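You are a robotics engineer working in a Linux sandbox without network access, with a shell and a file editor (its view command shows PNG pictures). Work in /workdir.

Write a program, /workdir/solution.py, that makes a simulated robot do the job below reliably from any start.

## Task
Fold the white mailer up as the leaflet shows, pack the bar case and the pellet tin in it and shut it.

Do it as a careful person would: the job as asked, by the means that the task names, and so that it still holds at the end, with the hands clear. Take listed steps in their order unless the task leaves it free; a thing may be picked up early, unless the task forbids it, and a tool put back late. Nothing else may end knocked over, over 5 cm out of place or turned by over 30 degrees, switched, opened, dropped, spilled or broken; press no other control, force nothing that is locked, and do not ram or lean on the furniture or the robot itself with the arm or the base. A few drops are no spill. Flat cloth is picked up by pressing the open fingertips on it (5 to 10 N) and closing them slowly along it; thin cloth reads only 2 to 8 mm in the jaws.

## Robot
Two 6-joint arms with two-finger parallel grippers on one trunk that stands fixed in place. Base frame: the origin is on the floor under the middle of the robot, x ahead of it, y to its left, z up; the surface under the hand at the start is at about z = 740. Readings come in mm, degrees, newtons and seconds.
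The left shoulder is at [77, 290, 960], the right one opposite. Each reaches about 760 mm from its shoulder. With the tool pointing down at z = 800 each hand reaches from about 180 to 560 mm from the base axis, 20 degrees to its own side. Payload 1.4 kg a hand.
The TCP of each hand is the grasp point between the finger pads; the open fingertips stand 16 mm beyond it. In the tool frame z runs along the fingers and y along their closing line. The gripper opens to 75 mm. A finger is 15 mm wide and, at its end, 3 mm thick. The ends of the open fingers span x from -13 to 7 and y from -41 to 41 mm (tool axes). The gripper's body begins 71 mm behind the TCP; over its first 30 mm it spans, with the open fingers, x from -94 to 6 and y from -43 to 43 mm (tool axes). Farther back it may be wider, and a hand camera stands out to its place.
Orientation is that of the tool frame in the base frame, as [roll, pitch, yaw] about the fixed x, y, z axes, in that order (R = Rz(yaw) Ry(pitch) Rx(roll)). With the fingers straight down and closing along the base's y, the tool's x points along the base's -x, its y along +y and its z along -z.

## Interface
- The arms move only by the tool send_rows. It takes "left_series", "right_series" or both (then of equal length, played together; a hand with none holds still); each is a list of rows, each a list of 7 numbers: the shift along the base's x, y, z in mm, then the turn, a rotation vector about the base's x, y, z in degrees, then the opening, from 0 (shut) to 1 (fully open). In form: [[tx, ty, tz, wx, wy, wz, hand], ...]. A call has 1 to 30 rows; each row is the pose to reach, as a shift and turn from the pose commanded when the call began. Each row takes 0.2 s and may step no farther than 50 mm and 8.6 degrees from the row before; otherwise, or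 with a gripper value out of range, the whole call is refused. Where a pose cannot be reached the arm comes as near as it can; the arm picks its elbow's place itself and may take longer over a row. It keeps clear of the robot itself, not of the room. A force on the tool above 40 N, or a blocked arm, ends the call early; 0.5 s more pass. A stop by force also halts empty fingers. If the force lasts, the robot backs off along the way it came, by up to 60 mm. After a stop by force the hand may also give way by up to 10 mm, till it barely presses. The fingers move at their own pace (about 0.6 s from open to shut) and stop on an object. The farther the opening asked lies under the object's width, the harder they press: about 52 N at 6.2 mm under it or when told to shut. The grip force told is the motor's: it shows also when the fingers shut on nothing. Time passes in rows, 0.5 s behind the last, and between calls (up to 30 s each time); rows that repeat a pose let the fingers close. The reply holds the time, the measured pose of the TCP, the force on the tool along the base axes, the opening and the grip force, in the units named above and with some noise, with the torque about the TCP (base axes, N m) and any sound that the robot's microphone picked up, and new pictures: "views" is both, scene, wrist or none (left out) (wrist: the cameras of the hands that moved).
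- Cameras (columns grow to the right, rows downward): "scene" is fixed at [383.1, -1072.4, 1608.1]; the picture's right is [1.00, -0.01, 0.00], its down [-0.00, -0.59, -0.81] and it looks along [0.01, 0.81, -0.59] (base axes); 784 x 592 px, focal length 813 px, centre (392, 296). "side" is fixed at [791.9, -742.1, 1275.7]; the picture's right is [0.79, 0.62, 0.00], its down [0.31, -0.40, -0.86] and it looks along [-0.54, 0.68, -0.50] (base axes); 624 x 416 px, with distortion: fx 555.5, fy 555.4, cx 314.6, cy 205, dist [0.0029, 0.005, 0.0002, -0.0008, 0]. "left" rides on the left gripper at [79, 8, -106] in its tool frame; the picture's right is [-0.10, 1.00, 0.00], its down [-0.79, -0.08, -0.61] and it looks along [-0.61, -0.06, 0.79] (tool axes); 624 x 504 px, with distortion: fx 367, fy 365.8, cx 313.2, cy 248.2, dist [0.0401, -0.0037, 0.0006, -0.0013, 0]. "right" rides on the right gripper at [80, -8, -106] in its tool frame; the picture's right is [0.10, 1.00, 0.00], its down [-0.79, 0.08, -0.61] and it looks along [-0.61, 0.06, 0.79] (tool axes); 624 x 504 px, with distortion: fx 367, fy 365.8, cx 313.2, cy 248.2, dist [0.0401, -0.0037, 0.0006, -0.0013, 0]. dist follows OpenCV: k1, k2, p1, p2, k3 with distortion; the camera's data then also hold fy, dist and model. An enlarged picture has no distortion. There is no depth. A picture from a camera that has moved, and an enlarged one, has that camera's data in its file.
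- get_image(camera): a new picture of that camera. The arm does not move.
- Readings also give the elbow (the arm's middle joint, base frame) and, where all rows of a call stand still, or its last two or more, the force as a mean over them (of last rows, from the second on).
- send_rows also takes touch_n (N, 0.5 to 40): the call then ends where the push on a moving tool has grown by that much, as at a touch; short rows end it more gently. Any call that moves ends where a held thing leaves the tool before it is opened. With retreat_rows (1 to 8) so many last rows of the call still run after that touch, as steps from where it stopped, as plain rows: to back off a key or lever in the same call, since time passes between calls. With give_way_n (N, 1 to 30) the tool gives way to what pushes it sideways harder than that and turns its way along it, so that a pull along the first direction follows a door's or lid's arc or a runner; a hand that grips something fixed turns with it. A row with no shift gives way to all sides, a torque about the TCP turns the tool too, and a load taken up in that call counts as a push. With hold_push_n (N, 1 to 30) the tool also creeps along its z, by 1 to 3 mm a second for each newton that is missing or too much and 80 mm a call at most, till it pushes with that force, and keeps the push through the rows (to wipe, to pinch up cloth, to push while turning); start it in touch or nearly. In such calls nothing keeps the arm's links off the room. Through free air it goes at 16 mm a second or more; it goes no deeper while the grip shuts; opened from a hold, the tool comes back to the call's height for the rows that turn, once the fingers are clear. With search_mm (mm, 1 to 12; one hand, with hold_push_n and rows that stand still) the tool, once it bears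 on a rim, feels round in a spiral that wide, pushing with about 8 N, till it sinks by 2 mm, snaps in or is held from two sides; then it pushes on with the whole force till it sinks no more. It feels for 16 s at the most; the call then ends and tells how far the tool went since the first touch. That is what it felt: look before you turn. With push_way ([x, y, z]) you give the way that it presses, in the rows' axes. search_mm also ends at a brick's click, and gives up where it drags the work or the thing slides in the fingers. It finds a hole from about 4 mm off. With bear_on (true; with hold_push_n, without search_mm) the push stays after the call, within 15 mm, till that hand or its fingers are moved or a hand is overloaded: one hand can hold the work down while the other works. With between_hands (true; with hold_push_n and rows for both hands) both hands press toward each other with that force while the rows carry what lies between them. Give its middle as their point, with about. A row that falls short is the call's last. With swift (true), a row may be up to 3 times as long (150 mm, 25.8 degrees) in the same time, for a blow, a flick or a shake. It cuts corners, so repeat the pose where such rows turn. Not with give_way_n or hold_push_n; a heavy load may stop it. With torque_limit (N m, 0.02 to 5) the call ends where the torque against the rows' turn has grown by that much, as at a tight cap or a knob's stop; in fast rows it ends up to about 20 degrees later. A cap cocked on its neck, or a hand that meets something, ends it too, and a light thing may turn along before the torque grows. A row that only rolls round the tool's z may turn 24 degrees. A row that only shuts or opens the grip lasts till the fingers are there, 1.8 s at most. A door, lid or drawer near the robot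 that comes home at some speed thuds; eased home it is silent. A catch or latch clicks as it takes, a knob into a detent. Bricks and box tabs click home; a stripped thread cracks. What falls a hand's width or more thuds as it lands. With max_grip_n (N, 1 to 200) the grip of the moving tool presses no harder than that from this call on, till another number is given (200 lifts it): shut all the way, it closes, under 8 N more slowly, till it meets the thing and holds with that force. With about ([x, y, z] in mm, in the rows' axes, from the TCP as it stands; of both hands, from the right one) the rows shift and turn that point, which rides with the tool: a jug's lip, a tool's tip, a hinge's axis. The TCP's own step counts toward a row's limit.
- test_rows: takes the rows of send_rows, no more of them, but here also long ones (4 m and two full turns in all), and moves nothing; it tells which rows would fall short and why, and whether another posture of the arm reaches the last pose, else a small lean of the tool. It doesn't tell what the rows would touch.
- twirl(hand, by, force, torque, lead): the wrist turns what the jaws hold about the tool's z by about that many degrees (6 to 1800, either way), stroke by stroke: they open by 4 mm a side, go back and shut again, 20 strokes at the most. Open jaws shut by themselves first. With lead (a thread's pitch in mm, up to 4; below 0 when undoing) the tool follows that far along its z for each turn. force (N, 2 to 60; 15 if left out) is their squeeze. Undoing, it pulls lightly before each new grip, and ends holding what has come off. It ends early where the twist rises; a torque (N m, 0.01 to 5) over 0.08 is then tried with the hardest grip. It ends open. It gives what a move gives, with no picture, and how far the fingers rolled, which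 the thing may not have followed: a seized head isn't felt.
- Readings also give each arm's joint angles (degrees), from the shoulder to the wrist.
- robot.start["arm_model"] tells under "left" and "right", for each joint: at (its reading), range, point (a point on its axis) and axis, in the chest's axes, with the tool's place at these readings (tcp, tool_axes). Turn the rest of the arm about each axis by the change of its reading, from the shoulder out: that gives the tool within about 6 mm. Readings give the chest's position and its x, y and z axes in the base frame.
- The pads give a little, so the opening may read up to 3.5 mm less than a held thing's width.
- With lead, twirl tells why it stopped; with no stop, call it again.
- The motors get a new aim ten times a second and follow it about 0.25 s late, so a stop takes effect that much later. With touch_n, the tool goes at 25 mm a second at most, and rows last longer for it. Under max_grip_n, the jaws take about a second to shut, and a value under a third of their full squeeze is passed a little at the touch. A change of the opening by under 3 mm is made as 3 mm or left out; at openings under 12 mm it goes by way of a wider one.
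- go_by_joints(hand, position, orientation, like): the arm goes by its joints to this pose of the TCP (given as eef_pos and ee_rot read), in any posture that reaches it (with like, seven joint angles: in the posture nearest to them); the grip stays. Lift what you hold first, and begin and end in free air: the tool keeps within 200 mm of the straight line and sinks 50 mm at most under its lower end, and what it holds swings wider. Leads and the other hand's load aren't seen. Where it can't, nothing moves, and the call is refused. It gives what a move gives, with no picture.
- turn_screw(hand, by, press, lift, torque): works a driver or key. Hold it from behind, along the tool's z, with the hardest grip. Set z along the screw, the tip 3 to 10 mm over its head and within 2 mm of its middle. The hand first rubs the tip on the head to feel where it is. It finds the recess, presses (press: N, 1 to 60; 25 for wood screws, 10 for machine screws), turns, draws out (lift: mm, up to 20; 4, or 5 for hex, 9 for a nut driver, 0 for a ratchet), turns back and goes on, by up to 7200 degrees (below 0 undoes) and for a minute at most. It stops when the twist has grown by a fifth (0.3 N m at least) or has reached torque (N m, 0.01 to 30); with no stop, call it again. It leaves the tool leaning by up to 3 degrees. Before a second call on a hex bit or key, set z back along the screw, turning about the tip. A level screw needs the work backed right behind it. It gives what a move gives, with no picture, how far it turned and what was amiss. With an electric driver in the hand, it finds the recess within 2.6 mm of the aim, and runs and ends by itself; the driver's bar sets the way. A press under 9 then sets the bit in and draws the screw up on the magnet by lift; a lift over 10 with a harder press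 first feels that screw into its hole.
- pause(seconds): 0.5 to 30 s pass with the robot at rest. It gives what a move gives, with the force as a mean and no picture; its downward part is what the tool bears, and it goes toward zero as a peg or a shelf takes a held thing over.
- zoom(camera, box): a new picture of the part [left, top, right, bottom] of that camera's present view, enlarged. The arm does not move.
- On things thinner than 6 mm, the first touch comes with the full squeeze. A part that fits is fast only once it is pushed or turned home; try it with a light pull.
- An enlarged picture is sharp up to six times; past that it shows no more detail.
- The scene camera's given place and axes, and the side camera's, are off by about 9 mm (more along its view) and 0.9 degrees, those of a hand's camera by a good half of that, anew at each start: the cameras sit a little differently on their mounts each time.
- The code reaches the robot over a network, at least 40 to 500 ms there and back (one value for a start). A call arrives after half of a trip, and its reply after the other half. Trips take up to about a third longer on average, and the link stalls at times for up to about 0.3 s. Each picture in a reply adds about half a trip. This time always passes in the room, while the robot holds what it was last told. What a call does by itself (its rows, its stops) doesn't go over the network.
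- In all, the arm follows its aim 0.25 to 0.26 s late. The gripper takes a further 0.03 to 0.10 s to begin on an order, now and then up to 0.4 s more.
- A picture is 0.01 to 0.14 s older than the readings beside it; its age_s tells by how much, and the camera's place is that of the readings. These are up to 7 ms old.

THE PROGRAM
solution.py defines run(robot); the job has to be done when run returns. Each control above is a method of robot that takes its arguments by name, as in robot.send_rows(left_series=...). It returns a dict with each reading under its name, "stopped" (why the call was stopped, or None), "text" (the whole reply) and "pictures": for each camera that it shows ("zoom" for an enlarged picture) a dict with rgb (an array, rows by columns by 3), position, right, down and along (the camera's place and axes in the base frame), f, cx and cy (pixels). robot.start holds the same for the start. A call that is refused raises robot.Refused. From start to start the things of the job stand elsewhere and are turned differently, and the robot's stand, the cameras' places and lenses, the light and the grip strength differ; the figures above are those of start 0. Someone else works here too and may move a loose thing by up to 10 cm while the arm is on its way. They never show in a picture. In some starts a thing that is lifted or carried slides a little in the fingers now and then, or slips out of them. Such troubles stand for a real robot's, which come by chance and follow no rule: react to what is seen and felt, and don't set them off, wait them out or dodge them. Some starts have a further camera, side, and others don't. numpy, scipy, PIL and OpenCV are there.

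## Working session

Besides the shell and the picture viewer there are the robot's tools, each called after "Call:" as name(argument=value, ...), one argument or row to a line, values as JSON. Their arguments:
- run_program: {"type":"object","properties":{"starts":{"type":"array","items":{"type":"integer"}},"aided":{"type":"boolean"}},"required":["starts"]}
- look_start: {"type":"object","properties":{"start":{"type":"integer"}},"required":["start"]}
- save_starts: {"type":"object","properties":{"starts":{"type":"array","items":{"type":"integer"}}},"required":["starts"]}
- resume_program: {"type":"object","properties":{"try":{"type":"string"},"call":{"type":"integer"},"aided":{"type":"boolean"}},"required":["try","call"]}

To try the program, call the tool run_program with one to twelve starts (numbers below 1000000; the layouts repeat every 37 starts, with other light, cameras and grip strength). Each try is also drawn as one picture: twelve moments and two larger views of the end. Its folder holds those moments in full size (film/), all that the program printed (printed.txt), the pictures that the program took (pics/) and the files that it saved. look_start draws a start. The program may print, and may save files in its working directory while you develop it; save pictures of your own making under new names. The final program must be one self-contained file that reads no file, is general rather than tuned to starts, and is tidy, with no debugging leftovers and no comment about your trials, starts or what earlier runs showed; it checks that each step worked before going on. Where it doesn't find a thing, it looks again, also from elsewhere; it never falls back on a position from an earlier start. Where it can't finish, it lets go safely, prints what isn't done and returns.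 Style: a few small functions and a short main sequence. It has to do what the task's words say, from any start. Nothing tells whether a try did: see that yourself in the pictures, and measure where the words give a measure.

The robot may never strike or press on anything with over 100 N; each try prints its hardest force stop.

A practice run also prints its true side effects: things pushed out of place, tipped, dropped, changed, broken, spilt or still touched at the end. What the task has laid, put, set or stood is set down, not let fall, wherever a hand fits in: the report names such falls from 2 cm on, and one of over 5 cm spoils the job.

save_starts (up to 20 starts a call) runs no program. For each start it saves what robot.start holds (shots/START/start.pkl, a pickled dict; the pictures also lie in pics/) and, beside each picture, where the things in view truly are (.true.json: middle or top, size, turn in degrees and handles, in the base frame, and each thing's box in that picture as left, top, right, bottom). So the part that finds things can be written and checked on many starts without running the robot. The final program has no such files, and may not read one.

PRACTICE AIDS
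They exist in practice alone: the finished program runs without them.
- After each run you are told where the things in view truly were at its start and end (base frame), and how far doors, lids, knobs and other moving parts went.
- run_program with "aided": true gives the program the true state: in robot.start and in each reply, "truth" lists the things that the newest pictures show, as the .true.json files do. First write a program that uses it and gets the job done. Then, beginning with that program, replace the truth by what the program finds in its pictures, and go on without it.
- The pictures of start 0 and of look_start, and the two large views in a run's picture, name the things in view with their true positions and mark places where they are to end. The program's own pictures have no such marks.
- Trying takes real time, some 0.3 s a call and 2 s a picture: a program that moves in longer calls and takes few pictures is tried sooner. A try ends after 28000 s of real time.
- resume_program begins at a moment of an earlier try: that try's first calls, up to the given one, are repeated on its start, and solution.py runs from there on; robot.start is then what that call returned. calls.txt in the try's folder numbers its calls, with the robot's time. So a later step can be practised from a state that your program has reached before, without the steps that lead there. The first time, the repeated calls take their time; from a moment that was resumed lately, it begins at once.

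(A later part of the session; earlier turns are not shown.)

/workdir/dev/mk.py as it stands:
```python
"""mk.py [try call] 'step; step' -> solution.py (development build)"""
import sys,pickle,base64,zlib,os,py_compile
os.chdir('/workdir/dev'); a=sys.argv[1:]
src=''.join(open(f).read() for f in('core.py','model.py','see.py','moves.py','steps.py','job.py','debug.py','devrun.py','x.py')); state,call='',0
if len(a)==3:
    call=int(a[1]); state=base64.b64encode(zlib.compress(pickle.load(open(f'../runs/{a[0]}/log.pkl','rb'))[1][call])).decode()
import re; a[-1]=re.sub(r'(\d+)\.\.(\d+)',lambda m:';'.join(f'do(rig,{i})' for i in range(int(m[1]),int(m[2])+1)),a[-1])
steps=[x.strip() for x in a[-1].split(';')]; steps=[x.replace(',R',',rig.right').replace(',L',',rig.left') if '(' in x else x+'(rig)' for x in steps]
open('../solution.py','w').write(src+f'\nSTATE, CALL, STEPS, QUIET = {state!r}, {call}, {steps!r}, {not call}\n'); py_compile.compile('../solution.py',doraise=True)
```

```bash
cd /workdir/dev; cat steps.py
```

```text
# ---------------------------------------------------------------- folding

class Crease:
    """A crease through point; out is the way that its flap lies before folding, toward the way that it folds."""

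    def __init__(self, point, out, toward=UP):
        self.point, self.out, self.toward = point, out, toward
        self.axis = np.cross(out, toward)

    def along(self, angle):
        return cos(angle) * self.out + sin(angle) * self.toward

    def at(self, angle, radius):
        return self.point + radius * self.along(angle)

    def angle_of(self, point):
        return (np.degrees(np.arctan2((point - self.point) @ self.toward, (point - self.point) @ self.out)) + 90) % 360 - 90

    def hand(self, angle):
        """Tool axes with the fingers along the flap at this angle, pointing at the crease, and the camera toward the robot."""
        x, z = -np.sign(self.axis[0]) * self.axis, -self.along(angle)
        return np.column_stack([x, np.cross(z, x), z])

    @property
    def outer_finger(self):
        return 1 if self.hand(90)[:, 1] @ self.out > 0 else -1

    def push(self, angle, radius, axes, force, width=0, finger=0):
        """A fingertip on the flap's outer face, pushing square to it."""
        normal = self.along(angle + 90)
        return Aim(self.at(angle, radius) - 3 * normal, axes, width, force * normal, finger)


def hands_for(rig, crease):
    """The hand on the flap's side, which works it, and the other one, which holds."""
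    return rig.arms if crease.out[1] > 0 else rig.arms[::-1]


def carry_edge(rig, arm, crease, length, thrust, lift, top):
    """Nothing fits under a flat flap: a finger, set down by its edge, pushes against it and takes it up by friction."""
    height = arm.tip(arm.aim.finger)[2] - crease.point[2]
    edge = lambda angle, force: arm.aim._replace(point=crease.at(angle, length) + height * UP, force=force)
    rig.move(arm, edge(0, -crease.out - 3 * UP), edge(0, -thrust * crease.out - 3 * UP), step=10)
    status(rig, 'pushed')
    arc = lambda a: edge(a, -thrust * crease.along(a) + lift * min(1, a / 15) * crease.along(a + 90))
    rig.move(arm, *map(arc, np.linspace(0, top, 7)[1:]), step=12)
    status(rig, 'carried')
    rig.move(arm, edge(top, NONE), shifted(edge(top, NONE), 20 * crease.along(top)), step=20)


def sweep_over(rig, arm, crease, radius, most):
    """Pushes a wall over as far as it goes, the harder the more it lags, so that it springs back to nearly upright."""
    push = lambda a, force: crease.push(a, radius, crease.hand(np.interp(a, (50, 110, 150), (32, 44, 52))), force)
    angle, force = 10, 4
    while force < 12 and angle < 140:
        goal = min(angle + 26, 155)
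        rig.move(arm, *[push(a, force) for a in np.linspace(angle, goal, 4)[1:]], step=12)
        angle = crease.angle_of(arm.tip())
        force += max(-1, (goal - angle - 3) / 4)
    status(rig, f'swept {angle:.0f} {force:.1f}')
    rig.move(arm, push(148, 12), push(153, most), step=12)
    rig.robot.pause(seconds=25)
    status(rig, 'held')
    rig.move(arm, *[push(a, max(0, a - 90) / 20) for a in np.linspace(angle, 60, 5)], step=20)


def crack_lid(rig):
    box = rig.box
    lid = Crease(box.at(0, 115, HALF_CARD), box.y)
    worker, holder = hands_for(rig, lid)
    aims = {worker: Aim(box.at(0, 286), lid.hand(73), 75, -3 * UP, lid.outer_finger), holder: Aim(box.at(0, 20, 3), lid.hand(115), 0, -20 * UP)}
    rig.swing(*[(arm, raised(aim, 50)) for arm, aim in aims.items()])
    press(rig, aims)
    carry_edge(rig, worker, lid, 160, 9, 1.4, 52)
    rig.together({holder: [raised(holder.aim, z) for z in (2, 60)], worker: [raised(worker.aim, z) for z in (10, 20)]})
    status(rig, 'gap')


def fold_front(rig):
    """Presses on the raised lid, so that the blank tips up and a finger gets under the front wall, and sweeps that over."""
    box = rig.box
    if box.folds['lid'] < 8:
        crack_lid(rig)
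    front = Crease(box.at(35 * np.sign(box.x[0]), -54, HALF_CARD), -box.y)
    worker, holder = hands_for(rig, front)
    tip, before = Aim(box.at(0, 165, 3), front.hand(95), 0, -5 * UP), Aim(front.at(2, 85), front.hand(32))
    rig.swing((worker, raised(before, 50)), (holder, raised(tip, 90)))
    press(rig, {holder: tip, worker: before}, 50)
    status(rig, 'tipped')
    rig.move(worker, before._replace(point=front.at(4, 42)), step=15)
    hold = Aim(box.at(0, 22, 3), front.hand(122), 0, -20 * UP)
    rig.move(holder, raised(tip, 2), raised(tip, 70), raised(hold, 60))
    status(rig, 'dropped')
    press(rig, {holder: hold})
    status(rig, 'held')
    sweep_over(rig, worker, front, 49, 14)
    draw_off(rig, holder, worker)
    status(rig, 'front free')


def fold_back(rig):
    box = rig.box
    back = Crease(box.at(0, 54, HALF_CARD), box.y)
    worker, holder = hands_for(rig, back)
    lid = Crease(box.at(0, 115, HALF_CARD), box.y)
    hold, before = Aim(box.at(0, -19, 3), back.hand(106), 0, -20 * UP), Aim(lid.at(2, 180), lid.hand(32))
    rig.swing((worker, raised(before, 70)), (holder, raised(hold, 90)))
    press(rig, {holder: hold, worker: before})
    rig.move(worker, *[lid.push(a, r, before.axes, a / 70) for a, r in ((4, 140), (25, 130), (50, 120), (72, 110))], step=25)
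    status(rig, 'lid up')
    rig.move(worker, *[lid.push(a, r, before.axes, 1.5) for a, r in ((72, 60), (70, 25))], back.push(10, 58, before.axes, 2), step=20)
    status(rig, 'under')
    sweep_over(rig, worker, back, 52, 15)
    rig.together({worker: [shifted(worker.aim, 60 * box.y - 25 * UP), Aim(box.at(0, 290, 15), before.axes)], holder: [raised(hold, 2), raised(hold, 110)]})
    rig.move(worker, raised(worker.aim, 150), step=45)
    status(rig, 'back free')


def carry_box(rig, arm, goal):
    """Takes the box by its front wall and slides it to this x, y and yaw."""
    start, folds = rig.belief.values[:3], rig.belief.values[3:]
    goal = goal + (0, 0, 360 * round((start[2] - goal[2]) / 360))
    camera = min(-1, 1, key=lambda way: way * (rig.box.x + Mailer(np.r_[goal, folds]).x) @ vec(1, -arm.side, 0))
    places = [Mailer(np.r_[start + s * (goal - start), folds]) for s in np.linspace(0, 1, 5)]
    path = [Aim(box.on('front wall', 0, -82), tool(camera * box.x, camera * box.x, 20), 0) for box in places]
    grip = within_reach(arm, path[0]._replace(width=50), raised(path[0], 80))[0]
    path = [aim._replace(axes=turn(UP, box.yaw - start[2]) @ grip.axes) for aim, box in zip(path, places)]
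    above = within_reach(arm, shifted(grip, 30 * rig.box.y + 215 * UP))[0]
    rig.swing(*[(each, above if each is arm else rest_aim(each)) for each in rig.arms])
    rig.move(arm, raised(grip, 80), raised(grip, 20), grip, step=40)
    rig.move(arm, path[0], hold=4, max_grip_n=20)
    status(rig, 'gripped')
    rig.move(arm, *[raised(aim, 3) for aim in path], path[-1], step=20)
    rig.belief.values[:3] = goal
    status(rig, 'carried')
    rig.move(arm, path[-1]._replace(width=50), hold=1, max_grip_n=200)
    lift_off(rig, arm, by=110)


def face_box(rig):
    """Turns the box till its front is toward the robot."""
    carry_box(rig, rig.left if rig.box.y[1] > 0 else rig.right, vec(360, 0, -90))


def faced(rig):
    return abs(rig.box.centre[:2] - (360, 0)).max() < 22 and rig.box.y[0] > cos(7)


def outward(box, arm):
    return -arm.side * box.x


def hold_base(rig, arm, force):
    out = outward(rig.box, arm)
    return Aim(rig.box.at(0, 3, 3) + 35 * out, turn(rig.box.x, 9) @ tool(out, out, 23), 0, -force * UP)


def ear_path(box, arm, wall):
    """The fingertips' way round an ear's crease. The springy wall gives way, first inward and then outward."""
    out, path, first = outward(box, arm), [], min(0, box.folds[f'{arm.name} {wall.split()[0]} ear'])
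    for angle, radius, force in (first - 28, 72, 0), (first - 38, 39, 0), (first, 39, 1), *((a, 39, 2) for a in range(20, 140, 26)), (150, 39, 3):
        bent = box.folded({wall: box.folds[wall] + np.interp(angle, (-50, 0, 50, 150), (0, 12, 10, -10))})
        ear = Crease(bent.on(wall, -95 * arm.side, 68 * PANELS[wall][2][1]), out, bent.frames[wall][0][:, 2])
        path.append(ear.push(angle, radius, tool(-out - 0.2 * box.y, out, 32), force))
    return path


def fold_ears(rig, worker, holder):
    """Pushes the two ears on the worker's side round, far into the box."""
    box, hold = rig.box, hold_base(rig, holder, 11)
    out, paths = outward(box, worker), [ear_path(box, worker, wall + ' wall') for wall in ('front', 'back') if box.folds[f'{worker.name} {wall} ear'] < 72]
    clear = lambda aim: shifted(aim, (170 - (aim.point - box.centre) @ out) * out + 3 * UP)
    rig.swing((holder, raised(hold, 110)), (worker, raised(clear(paths[0][0]), 50)))
    press(rig, {holder: hold})
    for path in paths:
        rig.move(worker, clear(path[0]), *path[:2])
        rig.move(worker, *path[2:], step=12)
        status(rig, 'ear')
        rig.move(worker, *[shifted(aim, NONE) for aim in path[-2:3:-1]], clear(path[4]))
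    draw_off(rig, holder, worker, by=100)


def right_back_wall(rig, arm):
    """Nudges the back wall upright, by the lid's wing, so that its ear goes under the side wall's top."""
    box, out = rig.box, outward(rig.box, arm)
    behind = lambda angle, beside: Aim(box.folded({'back wall': angle}).on('lid', -beside * arm.side, 165, -4), tool(-out, out, 55))
    rig.swing((arm, behind(60, 260)))
    rig.move(arm, behind(60, 100), *[behind(a, 100)._replace(force=-box.y) for a in (72, 84, 96)], step=40)
    status(rig, 'righted')
    rig.move(arm, behind(86, 100), behind(76, 110), step=10)
    rig.move(arm, behind(70, 260), step=45)


def hold_front(box, arm, angle):
    """A grip on the front wall that holds it at this angle."""
    out = outward(box, arm)
    return Aim(box.folded({'front wall': angle}).on('front wall', -40 * arm.side, -85), turn(box.x, 90 - angle) @ tool(out, out, 25), 0, -12 * UP)


def side_hand(crease, angle, back=20):
    """The hand at a side wall, leant toward the robot."""
    return turn((0, -1, 0), back) @ crease.hand(angle)


def grip_front(rig, holder, worker, waiting):
    """One hand takes the box by its front wall, while the other goes to wait at this aim."""
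    hold = hold_front(rig.box, holder, 85)
    rig.swing((holder, raised(hold._replace(width=50), 80)), (worker, raised(waiting, 50)))
    rig.together({holder: [raised(hold._replace(width=50), z) for z in (20, 0)], worker: [raised(waiting, z) for z in (20, 0)]})
    rig.move(holder, raised(hold, 0), hold=4, max_grip_n=30)
    if not 1 < holder.width < 7:
        raise Failed('the front wall was missed')
    return hold


def raise_side(rig, worker, holder, foot):
    """Lifts the box by its front wall, to get a finger under the side wall, and pushes that upright."""
    before = Aim(foot.at(2, 150), foot.hand(35))
    lift = lambda *angles: [foot.push(a, 105, side_hand(foot, 35 + a / 4, a / 5), 1.4, 0, -foot.outer_finger) for a in angles]
    hold = grip_front(rig, holder, worker, before)
    rig.move(holder, raised(hold, 28), step=10)
    rig.move(worker, before._replace(point=foot.at(2, 105)), step=20)
    rig.move(holder, raised(hold, 0), hold, step=10)
    status(rig, 'under')
    if rig.box.folds[holder.name + ' outer wall'] < 80:
        rig.move(worker, *lift(15, 30, 45, 20), before._replace(point=foot.at(8, 170)))
        right_back_wall(rig, worker)
        rig.swing((worker, raised(before, 20)))
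        rig.move(worker, raised(before, 4), before._replace(point=foot.at(5, 105)))
        status(rig, 'under')
    rig.move(worker, *lift(15, 30, 50, 70, 88), step=20)
    status(rig, 'up')


def straddle_side(rig, worker, holder, foot):
    """Pushes a rolled side wall that has sprung back upright with one finger, and its inner wall down with the other."""
    start = rig.box.folds[worker.name + ' outer wall']
    push = lambda angle, radius, hand, width, force: foot.push(angle, radius, side_hand(foot, hand), force, width, foot.outer_finger)
    waiting = raised(push(start - 20, 75, 40, 75, 0), 50)
    rig.move(holder, grip_front(rig, holder, worker, waiting))
    if rig.box.folds[holder.name + ' outer wall'] < 80:
        right_back_wall(rig, worker)
        rig.swing((worker, waiting))
    rig.move(worker, push(start - 20, 70, 40, 75, 0), push(start - 15, 52, 40, 75, 0), push(start, 48, 40, 75, 2), step=15)
    status(rig, 'straddled')
    rig.move(worker, push(70, 48, 48, 70, 3), push(88, 48, 58, 58, 4), push(90, 44, 72, 48, 3), push(90, 34, 82, 44, 2), push(90, 26, 90, 42, 0), step=10)
    status(rig, 'up')


def roll_side(rig, worker, holder, top):
    """Rolls the inner wall over the ears and down, between the front and back walls, with one of the open fingers."""
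    inner = -top.outer_finger
    push = lambda *stages: [top.push(a, r, side_hand(top, h), f, w, inner) for a, r, f, h, w in stages]
    rig.move(worker, *push((95, 32, 2, 60, 10), (110, 28, 4, 65, 20), (135, 26, 5, 75, 40), (160, 26, 5, 85, 65)), step=15)
    for angle in 85, 80, 75:
        rig.move(holder, hold_front(rig.box, holder, angle))
        rig.move(worker, *push((180, 28, 4.5, 90, 75), (195, 36, 3.5, 90, 75), (205, 40, 3.5, 90, 75)), step=10)
        status(rig, 'over')
        if worker.tip(inner)[2] < TABLE + 54:
            rig.move(worker, *push((225, 44, 3.5, 90, 66)), step=10)
            return
        rig.move(worker, *push((160, 28, 3, 90, 70)), step=15)
    raise Failed('the inner wall does not go down')


def latch_side(rig, arm, top):
    """Pinches the double wall and drags it down, till its tabs click into their slots."""
    pinch, clicks = Aim(top.point - 5 * top.out - 39 * UP, side_hand(top, 90), 0, -2 * UP), rig.clicks
    rig.move(arm, pinch._replace(width=45), pinch._replace(width=25), hold=1)
    for grip, drag in (14, 24), (8, 22), (20, 27):
        rig.move(arm, pinch, hold=5, max_grip_n=200)
        status(rig, 'pinched')
        rig.move(arm, pinch, hold=2, max_grip_n=grip)
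        rig.move(arm, pinch._replace(force=-drag * UP), hold=2, step=20)
        status(rig, 'dragged')
        rig.move(arm, raised(pinch, -8), raised(pinch, -8)._replace(width=22), hold=1)
        if rig.clicks > clicks:
            break
        rig.move(arm, raised(pinch, 0)._replace(width=22))
    rig.move(arm, raised(pinch, -8)._replace(width=45))
    status(rig, 'opened')


def fold_side(rig, worker, holder):
    """Raises a side wall, rolls it over the ears and pinches it till its tabs are in."""
    foot, top = (Crease(rig.box.at(-98.2 * worker.side, y, HALF_CARD + z), outward(rig.box, worker)) for y, z in ((-15, 0), (-5, 61)))
    if worker.name in rig.rolled:
        straddle_side(rig, worker, holder, foot)
    else:
        raise_side(rig, worker, holder, foot)
        roll_side(rig, worker, holder, top)
        rig.rolled.add(worker.name)
    latch_side(rig, worker, top)
    draw_off(rig, worker, by=100)
    rig.move(holder, raised(holder.aim, 0), raised(holder.aim, 0)._replace(width=30), hold=1, max_grip_n=200)
    draw_off(rig, holder, by=100)


# ---------------------------------------------------------------- packing and shutting

def fetch(rig, arm, item, camera, x, y):
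    """Brings the item from where it is parked to above this place in the box; gives the aim that sets it down there."""
    rig.swing(*[(each, rest_aim(each)) for each in rig.arms])
    pick_up(rig, arm, item, rig.parked[item.name])
    grasp, box = arm.aim, rig.box
    axes = turn(UP, np.degrees(np.arctan2(*camera[1::-1]) - np.arctan2(*grasp.axes[1::-1, 0]))) @ grasp.axes
    aim = Aim(box.at(x, y, grasp.point[2] - TABLE + 3), axes, 0)
    beside = shifted(aim, 200 * outward(box, arm))
    rig.move(arm, raised(grasp, 13), step=7)
    rig.swing((arm, raised(beside, 12)))
    rig.move(arm, raised(beside, 78), raised(aim, 78))
    status(rig, 'fetched')
    return aim


def pack_case(rig):
    """Lays the case in the box and shoves it up to the back wall, by opening the fingers between it and the front wall."""
    box, arm = rig.box, rig.left
    aim = fetch(rig, arm, CASE, outward(box, arm), 0, 9)
    set_down(rig, arm, aim, 54)
    status(rig, 'laid')
    shove = Aim(box.at(0, -30, 8), tool(-box.x, -box.x, 15))
    rig.move(arm, raised(arm.aim, 28), raised(shove, 70), raised(shove, 25), shove, step=20)
    status(rig, 'before')
    rig.move(arm, shifted(shove, 14 * box.y)._replace(width=43), hold=1, step=5)
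    status(rig, 'shoved')
    rig.move(arm, shifted(shove, 8 * box.y)._replace(width=20))
    draw_off(rig, arm, by=110)
    rig.packed.add(CASE.name)


def pack_tin(rig):
    """Lowers the tin along the front wall, and slides it up to the case, so that it leaves room for the tuck flap."""
    box, arm = rig.box, rig.right
    aim = fetch(rig, arm, TIN, -box.y, 0, -16)
    front, back = shifted(aim, -12 * box.y), shifted(aim, 2 * box.y)
    rig.move(arm, raised(aim, 24), raised(front, 24), raised(front, 8), raised(back, 3), step=12)
    status(rig, 'in')
    set_down(rig, arm, back, 66)
    status(rig, 'laid')
    draw_off(rig, arm, by=110)
    rig.packed.add(TIN.name)


def hand_beside(up, out, lean, camera):
    """Tool axes in the plane of a panel, leant from up toward out, with the camera inward (1) or outward (-1)."""
    x, z = camera * (sin(lean) * up - cos(lean) * out), -cos(lean) * up - sin(lean) * out
    return np.column_stack([x, np.cross(z, x), z])


def hold_floor(rig, arm):
    """Presses the packed box down, beside the tin."""
    box, out = rig.box, outward(rig.box, arm)
    return Aim(box.at(0, -9, 3) + 45 * out, turn(box.x, 12) @ tool(out, out, 22), 0, -13 * UP)


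def fold_tuck(rig, worker, holder):
    """Grips the tuck flap from the side and rolls it over, while the lid is bent back to keep the hand within its range."""
    box, out, hold = rig.box, outward(rig.box, worker), hold_floor(rig, holder)

    def grip(angle, lid):
        bent = box.folded({'lid': lid + 90 - box.folds['back wall']})
        tuck = Crease(bent.on('lid', -35 * worker.side, 219.5), *bent.frames['lid'][0].T[1:])
        return Aim(tuck.at(angle, 25), hand_beside(tuck.along(angle), out, 68, -1))
    path = [grip(angle, -15 - 0.3 * angle) for angle in np.linspace(box.folds['tuck flap'], 108, 7)]
    first, last = path[0]._replace(point=box.on('tuck flap', -35 * worker.side, 245), width=65), path[-2]._replace(width=40)
    beside, first = within_reach(worker, shifted(first, 75 * out), first)
    rig.swing((holder, raised(hold, 130)), (worker, beside))
    press(rig, {holder: hold})
    rig.move(worker, first, path[0]._replace(width=30), step=20)
    rig.move(worker, path[0], hold=3, max_grip_n=30)
    status(rig, 'gripped')
    rig.move(worker, *path, hold=2, step=15)
    status(rig, 'rolled')
    rig.move(worker, path[-2], last, shifted(last, 75 * out), step=20, max_grip_n=200)
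    status(rig, 'let go')
    draw_off(rig, holder, worker, by=90)


def fold_wing(rig, worker, holder):
    """Grips a wing and rolls it forward; then pushes it on with one finger, the other behind the lid, and pinches it flat."""
    box, out, hold = rig.box, outward(rig.box, worker), hold_floor(rig, holder)
    rest = box.folds['lid'] + box.folds['back wall'] - 90
    upright = max(rest, -12)

    def wing_at(lid):
        bent = box.folded({'lid': lid + 90 - box.folds['back wall']})
        up, inward = bent.frames['lid'][0].T[1:]
        return Crease(bent.on('lid', -86.8 * worker.side, 170), out, inward), up

    def grip(angle, lid, width=0):
        wing, up = wing_at(lid)
        return Aim(wing.at(angle, 24), hand_beside(up, wing.along(angle), 58, -1), width)

    def push(angle, lid, force, width):
        wing, up = wing_at(lid)
        axes = hand_beside(up, out, 50, 1)
        return within_reach(worker, wing.push(angle, 36, axes, force, width, np.sign(axes[:, 1] @ wing.toward)))[0]
    first = grip(box.folds[worker.name + ' lid wing'], upright, 60)._replace(point=grip(box.folds[worker.name + ' lid wing'], rest).point)
    rig.swing((holder, raised(hold, 130)), (worker, within_reach(worker, backed(first, 70))[0]))
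    press(rig, {holder: hold})
    path = [grip(angle, upright) for angle in np.linspace(box.folds[worker.name + ' lid wing'], 90, 6)]
    rig.move(worker, *within_reach(worker, first), path[0]._replace(width=30), step=20)
    rig.move(worker, path[0], hold=3, max_grip_n=30)
    status(rig, 'gripped')
    rig.move(worker, *path, step=15)
    status(rig, 'rolled')
    rig.move(worker, grip(65, upright), grip(45, upright), grip(40, upright, 45), backed(grip(40, upright, 45), 70), step=25, max_grip_n=200)
    status(rig, 'let go')
    path = [push(*stage) for stage in ((20, rest, 0, 20), (50, rest + 3, 1, 35), (75, rest + 5, 2, 55), (100, rest + 3, 3, 55),
                                       (125, (rest + upright) / 2, 3, 45), (150, upright, 2, 28))]
    rig.swing((worker, within_reach(worker, shifted(path[0], 55 * out))[0]))
    for a in path[:2], path[2:4], path[4:]:
        rig.move(worker, *a, step=12)
        status(rig, 'wing')
    rig.move(worker, push(176, upright, 0, 0), hold=4, max_grip_n=20)
    rig.robot.pause(seconds=6)
    status(rig, 'pinched')
    last = push(85, upright, 0, 75)
    rig.move(worker, push(150, upright, 0, 35), push(120, upright, 0, 65), last, *within_reach(worker, backed(last, 50)), step=25, max_grip_n=200)
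    status(rig, 'let go')
    draw_off(rig, holder, by=110)


def shut_lid(rig, arm, pinch=118):
    """Draws the lid down by the tuck flap till the other finger lands on the lid, pinches the flap in behind the front wall,
    and presses the lid home."""
    box, out = rig.box.folded({'back wall': 90}), outward(rig.box, arm)
    hand = lambda pitch: turn(box.x, pitch) @ tool(out, out, 20)
    front = -np.sign(hand(0)[:, 1] @ box.y)
    on_tuck = lambda angle, fold: box.folded({'lid': angle, 'tuck flap': fold}).on('tuck flap', 0, 262, -3)
    on_lid = lambda angle, radius: box.folded({'lid': angle}).on('lid', 0, 115 + radius, -3)
    first = Aim(rig.box.on('tuck flap', 0, 262, -4), hand(0), 75, NONE, front)
    above, first = within_reach(arm, raised(first, 35), first)
    rig.swing(*[(each, above if each is arm else rest_aim(each)) for each in rig.arms])
    rig.move(arm, first, *[within_reach(arm, Aim(on_tuck(angle, fold), hand(pitch), 75, -down * UP, front))[0]
                           for angle, fold, pitch, down in ((-5, 66, 0, 1), (10, 76, 0, 2), (25, 82, -5, 2.5), (40, 82, -12, 2.5)) if angle > box.folds['lid']], step=12)
    status(rig, 'down')
    for angle, fold, back, down in (46, 95, 1, 4), (49, 108, 2, 4.5), (52, pinch, 2.5, 4.5), (58, pinch, 2.5, 4.5), (66, pinch - 4, 2.5, 5):
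        radius = np.clip(np.linalg.norm(np.cross(arm.tip(-front) - on_lid(angle, 0), box.x)), 40, 70 if angle > 46 else 48)
        _, y, z = box.axes.T @ (on_lid(angle, radius) - on_tuck(angle, fold))
        rig.move(arm, Aim(on_lid(angle, radius), hand(np.degrees(np.arctan2(z, y))), min(75, np.hypot(y, z) - 3), back * box.y - down * UP, -front), step=8, hold=1)
        status(rig, f'tuck {angle} {radius:.0f} {(box.axes.T @ (arm.tip(front) - box.centre)).round()}')
    for angle, down in (72, 7), (84, 11), (92, 20):
        rig.move(arm, Aim(on_lid(angle, radius), hand(0), 75, -down * UP, -front), step=10)
        status(rig, 'home')
    rig.robot.pause(seconds=10)
    draw_off(rig, arm)
```

```bash
cd /workdir/dev; cat job.py debug.py devrun.py x.py; python3 mk.py 'find_blank; 0..15'; wc ../solution.py
```

```text
# ---------------------------------------------------------------- the job

# Something to do, with what else it takes; the folds that it should leave; and the test of whether it is done.
Step = namedtuple('Step', 'name action arguments expected done')


def stand(angle, *creases):
    return lambda rig: all(rig.box.folds[crease] > angle for crease in creases)


def job(left, right):
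    """The steps, in the leaflet's order."""
    sides, ears = ((right, left), (left, right)), lambda wall, angle: {f'{side} {wall} ear': angle for side in ('left', 'right')}
    steps = [Step(f'clear the {item.name} away', park, (arm, item), None, lambda rig, item=item: item.name in rig.parked) for arm, item in ((left, CASE), (right, TIN))]
    steps += [Step('line the blank up', line_up, (), {}, lined_up),
              Step('fold the front wall', fold_front, (), {'front wall': 88, 'lid': 15} | ears('front', -17), stand(76, 'front wall')),
              Step('fold the back wall', fold_back, (), {'front wall': 82, 'back wall': 84, 'lid': -22} | ears('back', -16), stand(74, 'back wall')),
              Step('turn the box to the robot', face_box, (), {}, faced)]
    for hands in sides:
        pair = [f'{hands[0].name} {wall} ear' for wall in ('front', 'back')]
        steps.append(Step(f'fold the {hands[0].name} ears', fold_ears, hands, dict.fromkeys(pair, 85) | {'front wall': 79, 'back wall': 75}, stand(72, *pair)))
    for hands in sides:
        parts = [f'{hands[0].name} {part}' for part in ('outer wall', 'wall top', 'inner wall')]
        steps.append(Step(f'fold the {hands[0].name} side wall', fold_side, hands, dict.fromkeys([*parts, 'front wall', 'back wall'], 88), stand(78, parts[0])))
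    steps += [Step(f'pack the {item.name}', pack, (), {}, lambda rig, item=item: item.name in rig.packed) for pack, item in ((pack_case, CASE), (pack_tin, TIN))]
    steps.append(Step('fold the tuck flap', fold_tuck, sides[0], {'tuck flap': 55, 'lid': -22}, stand(42, 'tuck flap')))
    for hands in sides:
        wing = hands[0].name + ' lid wing'
        steps.append(Step(f'fold the {wing}', fold_wing, hands, {wing: 95, 'lid': -20}, stand(86, wing)))
    return steps + [Step('shut the lid', shut_lid, (right,), {'lid': 88, 'tuck flap': 90}, stand(75, 'lid'))]


def carry_out(rig, step):
    """Does a step and looks at the outcome, again and again till it is done."""
    for _ in range(TRIES):
        try:
            step.action(rig, *step.arguments)
        except Failed as trouble:
            print(f'Trying to {step.name}, {trouble}.')
            status(rig, 'trouble')
            let_go(rig)
        if step.expected is not None:
            survey(rig, step.expected)
            status(rig, 'seen')
        if step.done(rig):
            return
    raise Failed(f'it was not possible to {step.name}')


TRIES = 3


# ---------------------------------------------------------------- development only
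TRUTH, SEEN, LAST = {}, [None], {}
_note = Rig.note


def say(*words):
    if globals().get('QUIET'):
        print(*words, file=open('status.txt', 'a'))
    else:
        print(*words)


def _take(reply):
    for x in reply.get('truth') or []:
        TRUTH[x['name'].replace('white mailer ', '')] = x


def note(self, reply):
    _take(reply)
    for line in reply['text'].split('\n'):
        if any(word in line for word in ('sound', 'click', 'thud', 'heard')):
            say('  ~', line[:150])
    return _note(self, reply)


Rig.note = note
if 'Sim' in globals():
    _swing = Rig.swing

    def swing(self, *pairs):
        self.robot.free = [arm.name for arm, _ in pairs]
        _swing(self, *pairs)
        self.robot.free = ()
    Rig.swing = swing
_short = lambda n: ''.join(w[0] for w in n.split()).upper() if ' ' in n else n
_f = lambda v: ','.join(f'{x:.0f}' for x in v)


def status(rig, tag, show=True):
    if not show:
        return
    box = rig.box
    out = [f'{tag}:']
    if not np.array_equal(rig.belief.values[:19].round(), SEEN[0]):
        SEEN[0] = rig.belief.values[:19].round()
        out += [f'box {_f(rig.belief.values[:3])}'] + [f'{_short(k)}{v:.0f}' for k, v in box.folds.items() if abs(v) > 2.5] + ['|']
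    if 'white mailer' in TRUTH:
        m = TRUTH['white mailer']
        now = {'at': f"{_f(m['centre'][:2])},{m['yaw']:.0f}", 'tilt': f"{m['tilt']:.0f}", **{_short(k): f"{v['now']:.0f}" for k, v in TRUTH.items() if 'now' in v}}
        R = turn(UP, m['yaw'])
        for k in 'bar case', 'pellet tin':
            if k in TRUTH and np.linalg.norm(d := R.T @ (vec(*TRUTH[k]['centre']) - m['centre'])) < 130:
                now['@' + k[0]] = _f(d) + f",{(TRUTH[k]['yaw'] - m['yaw'] + 90) % 180 - 90:.0f}" * (k == 'bar case') + f" t{TRUTH[k]['tilt']:.0f}" * (TRUTH[k].get('tilt', 0) > 3)
        out += [k + v for k, v in now.items() if v != LAST.get(k, '0') and (k == 'at' or k[0] == '@' or abs(float(v) - float(LAST.get(k, 0))) > 0.5 + ('W' not in k[1:])) and not LAST.update({k: v})]
    for a in rig.arms:
        tip = box.axes.T @ (a.tip(a.aim.finger) - box.centre)
        if abs(np.r_[tip, a.width] - LAST.get(a.name, 0)).max() > 1.5 and np.linalg.norm(tip) < 290:
            LAST[a.name] = np.r_[tip, a.width]
            out += [f"| {a.name[0].upper()} {_f(tip)} e {_f(box.axes.T @ (a.tip(a.aim.finger) - a.aim.point))} F {_f(box.axes.T @ a.force)}" + f" w{a.width:.0f}" * (0.5 < a.width < 74)]
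    say(*out, *(rig.robot.report() if 'Sim' in globals() else ()))
    if 'Sim' in globals():
        rig.robot.snap(tag)


# ---------------------------------------------------------------- development only: checkpoints
import base64, pickle, traceback, zlib


def dump(rig):
    arms = [{k: tuple(v) if k == 'aim' else v for k, v in a.__dict__.items()} for a in rig.arms]
    return pickle.dumps(dict(belief=rig.belief.__dict__, parked=rig.parked, packed=rig.packed, rolled=rig.rolled, arms=arms))


def restore(robot, state):
    state, rig = pickle.loads(state), Rig.__new__(Rig)
    rig.robot, rig.belief, rig.parked, rig.clicks = robot, Belief(), state['parked'], 0
    rig.packed, rig.rolled = state.get('packed', set()), state.get('rolled', set())
    rig.belief.__dict__.update(state['belief'])
    rig.arms = rig.left, rig.right = Arm.__new__(Arm), Arm.__new__(Arm)
    for a, d in zip(rig.arms, state['arms']):
        a.__dict__.update(d)
        a.aim = Aim(*a.aim)
    return rig


def do(rig, index):
    step = job(*rig.arms)[index]
    if not step.done(rig):
        carry_out(rig, step)


class LogRobot:
    def __init__(s, r, n):
        s._r, s.start, s.Refused, s.n, s.states = r, r.start, r.Refused, n, {}
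        s.log = [('start', {}, s._strip(r.start), n)]

    def _strip(s, r):
        r = dict(r)
        if 'pictures' in r:
            r['pictures'] = {c: {k: v for k, v in p.items() if k != 'rgb'} for c, p in r['pictures'].items()}
        return r

    def __getattr__(s, n):
        f = getattr(s._r, n)

        def call(**k):
            r = f(**k)
            s.n += 1
            s.log.append((n, k, s._strip(r), s.n))
            _take(r)
            return r
        return call


SURVEYS, _track = [], track


def track(rig, views, *args):
    if not SURVEYS or SURVEYS[-1]['n'] != rig.robot.n:
        SURVEYS.append(dict(n=rig.robot.n, state=dump(rig), args=args, truth={k: v['now'] for k, v in TRUTH.items() if 'now' in v},
                            views=[(v.arm.name, {**v.lens, 'rgb': cv2.imencode('.png', v.lens['rgb'])[1]}) for v in views]))
    return _track(rig, views, *args)


def run(robot):
    robot = LogRobot(robot, CALL)
    rig = restore(robot, zlib.decompress(base64.b64decode(STATE))) if STATE else Rig(robot)
    try:
        for step in STEPS:
            eval(step)
            robot.states[robot.n] = dump(rig)
            say(f'== {robot.n} {step}')
    except Failed as e:
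        print('FAILED', step, e)
    except Exception:
        print(traceback.format_exc()[-600:])
    finally:
        pickle.dump((robot.log, robot.states, SURVEYS), open('log.pkl', 'wb'))

 1480  9258 74019 ../solution.py
```

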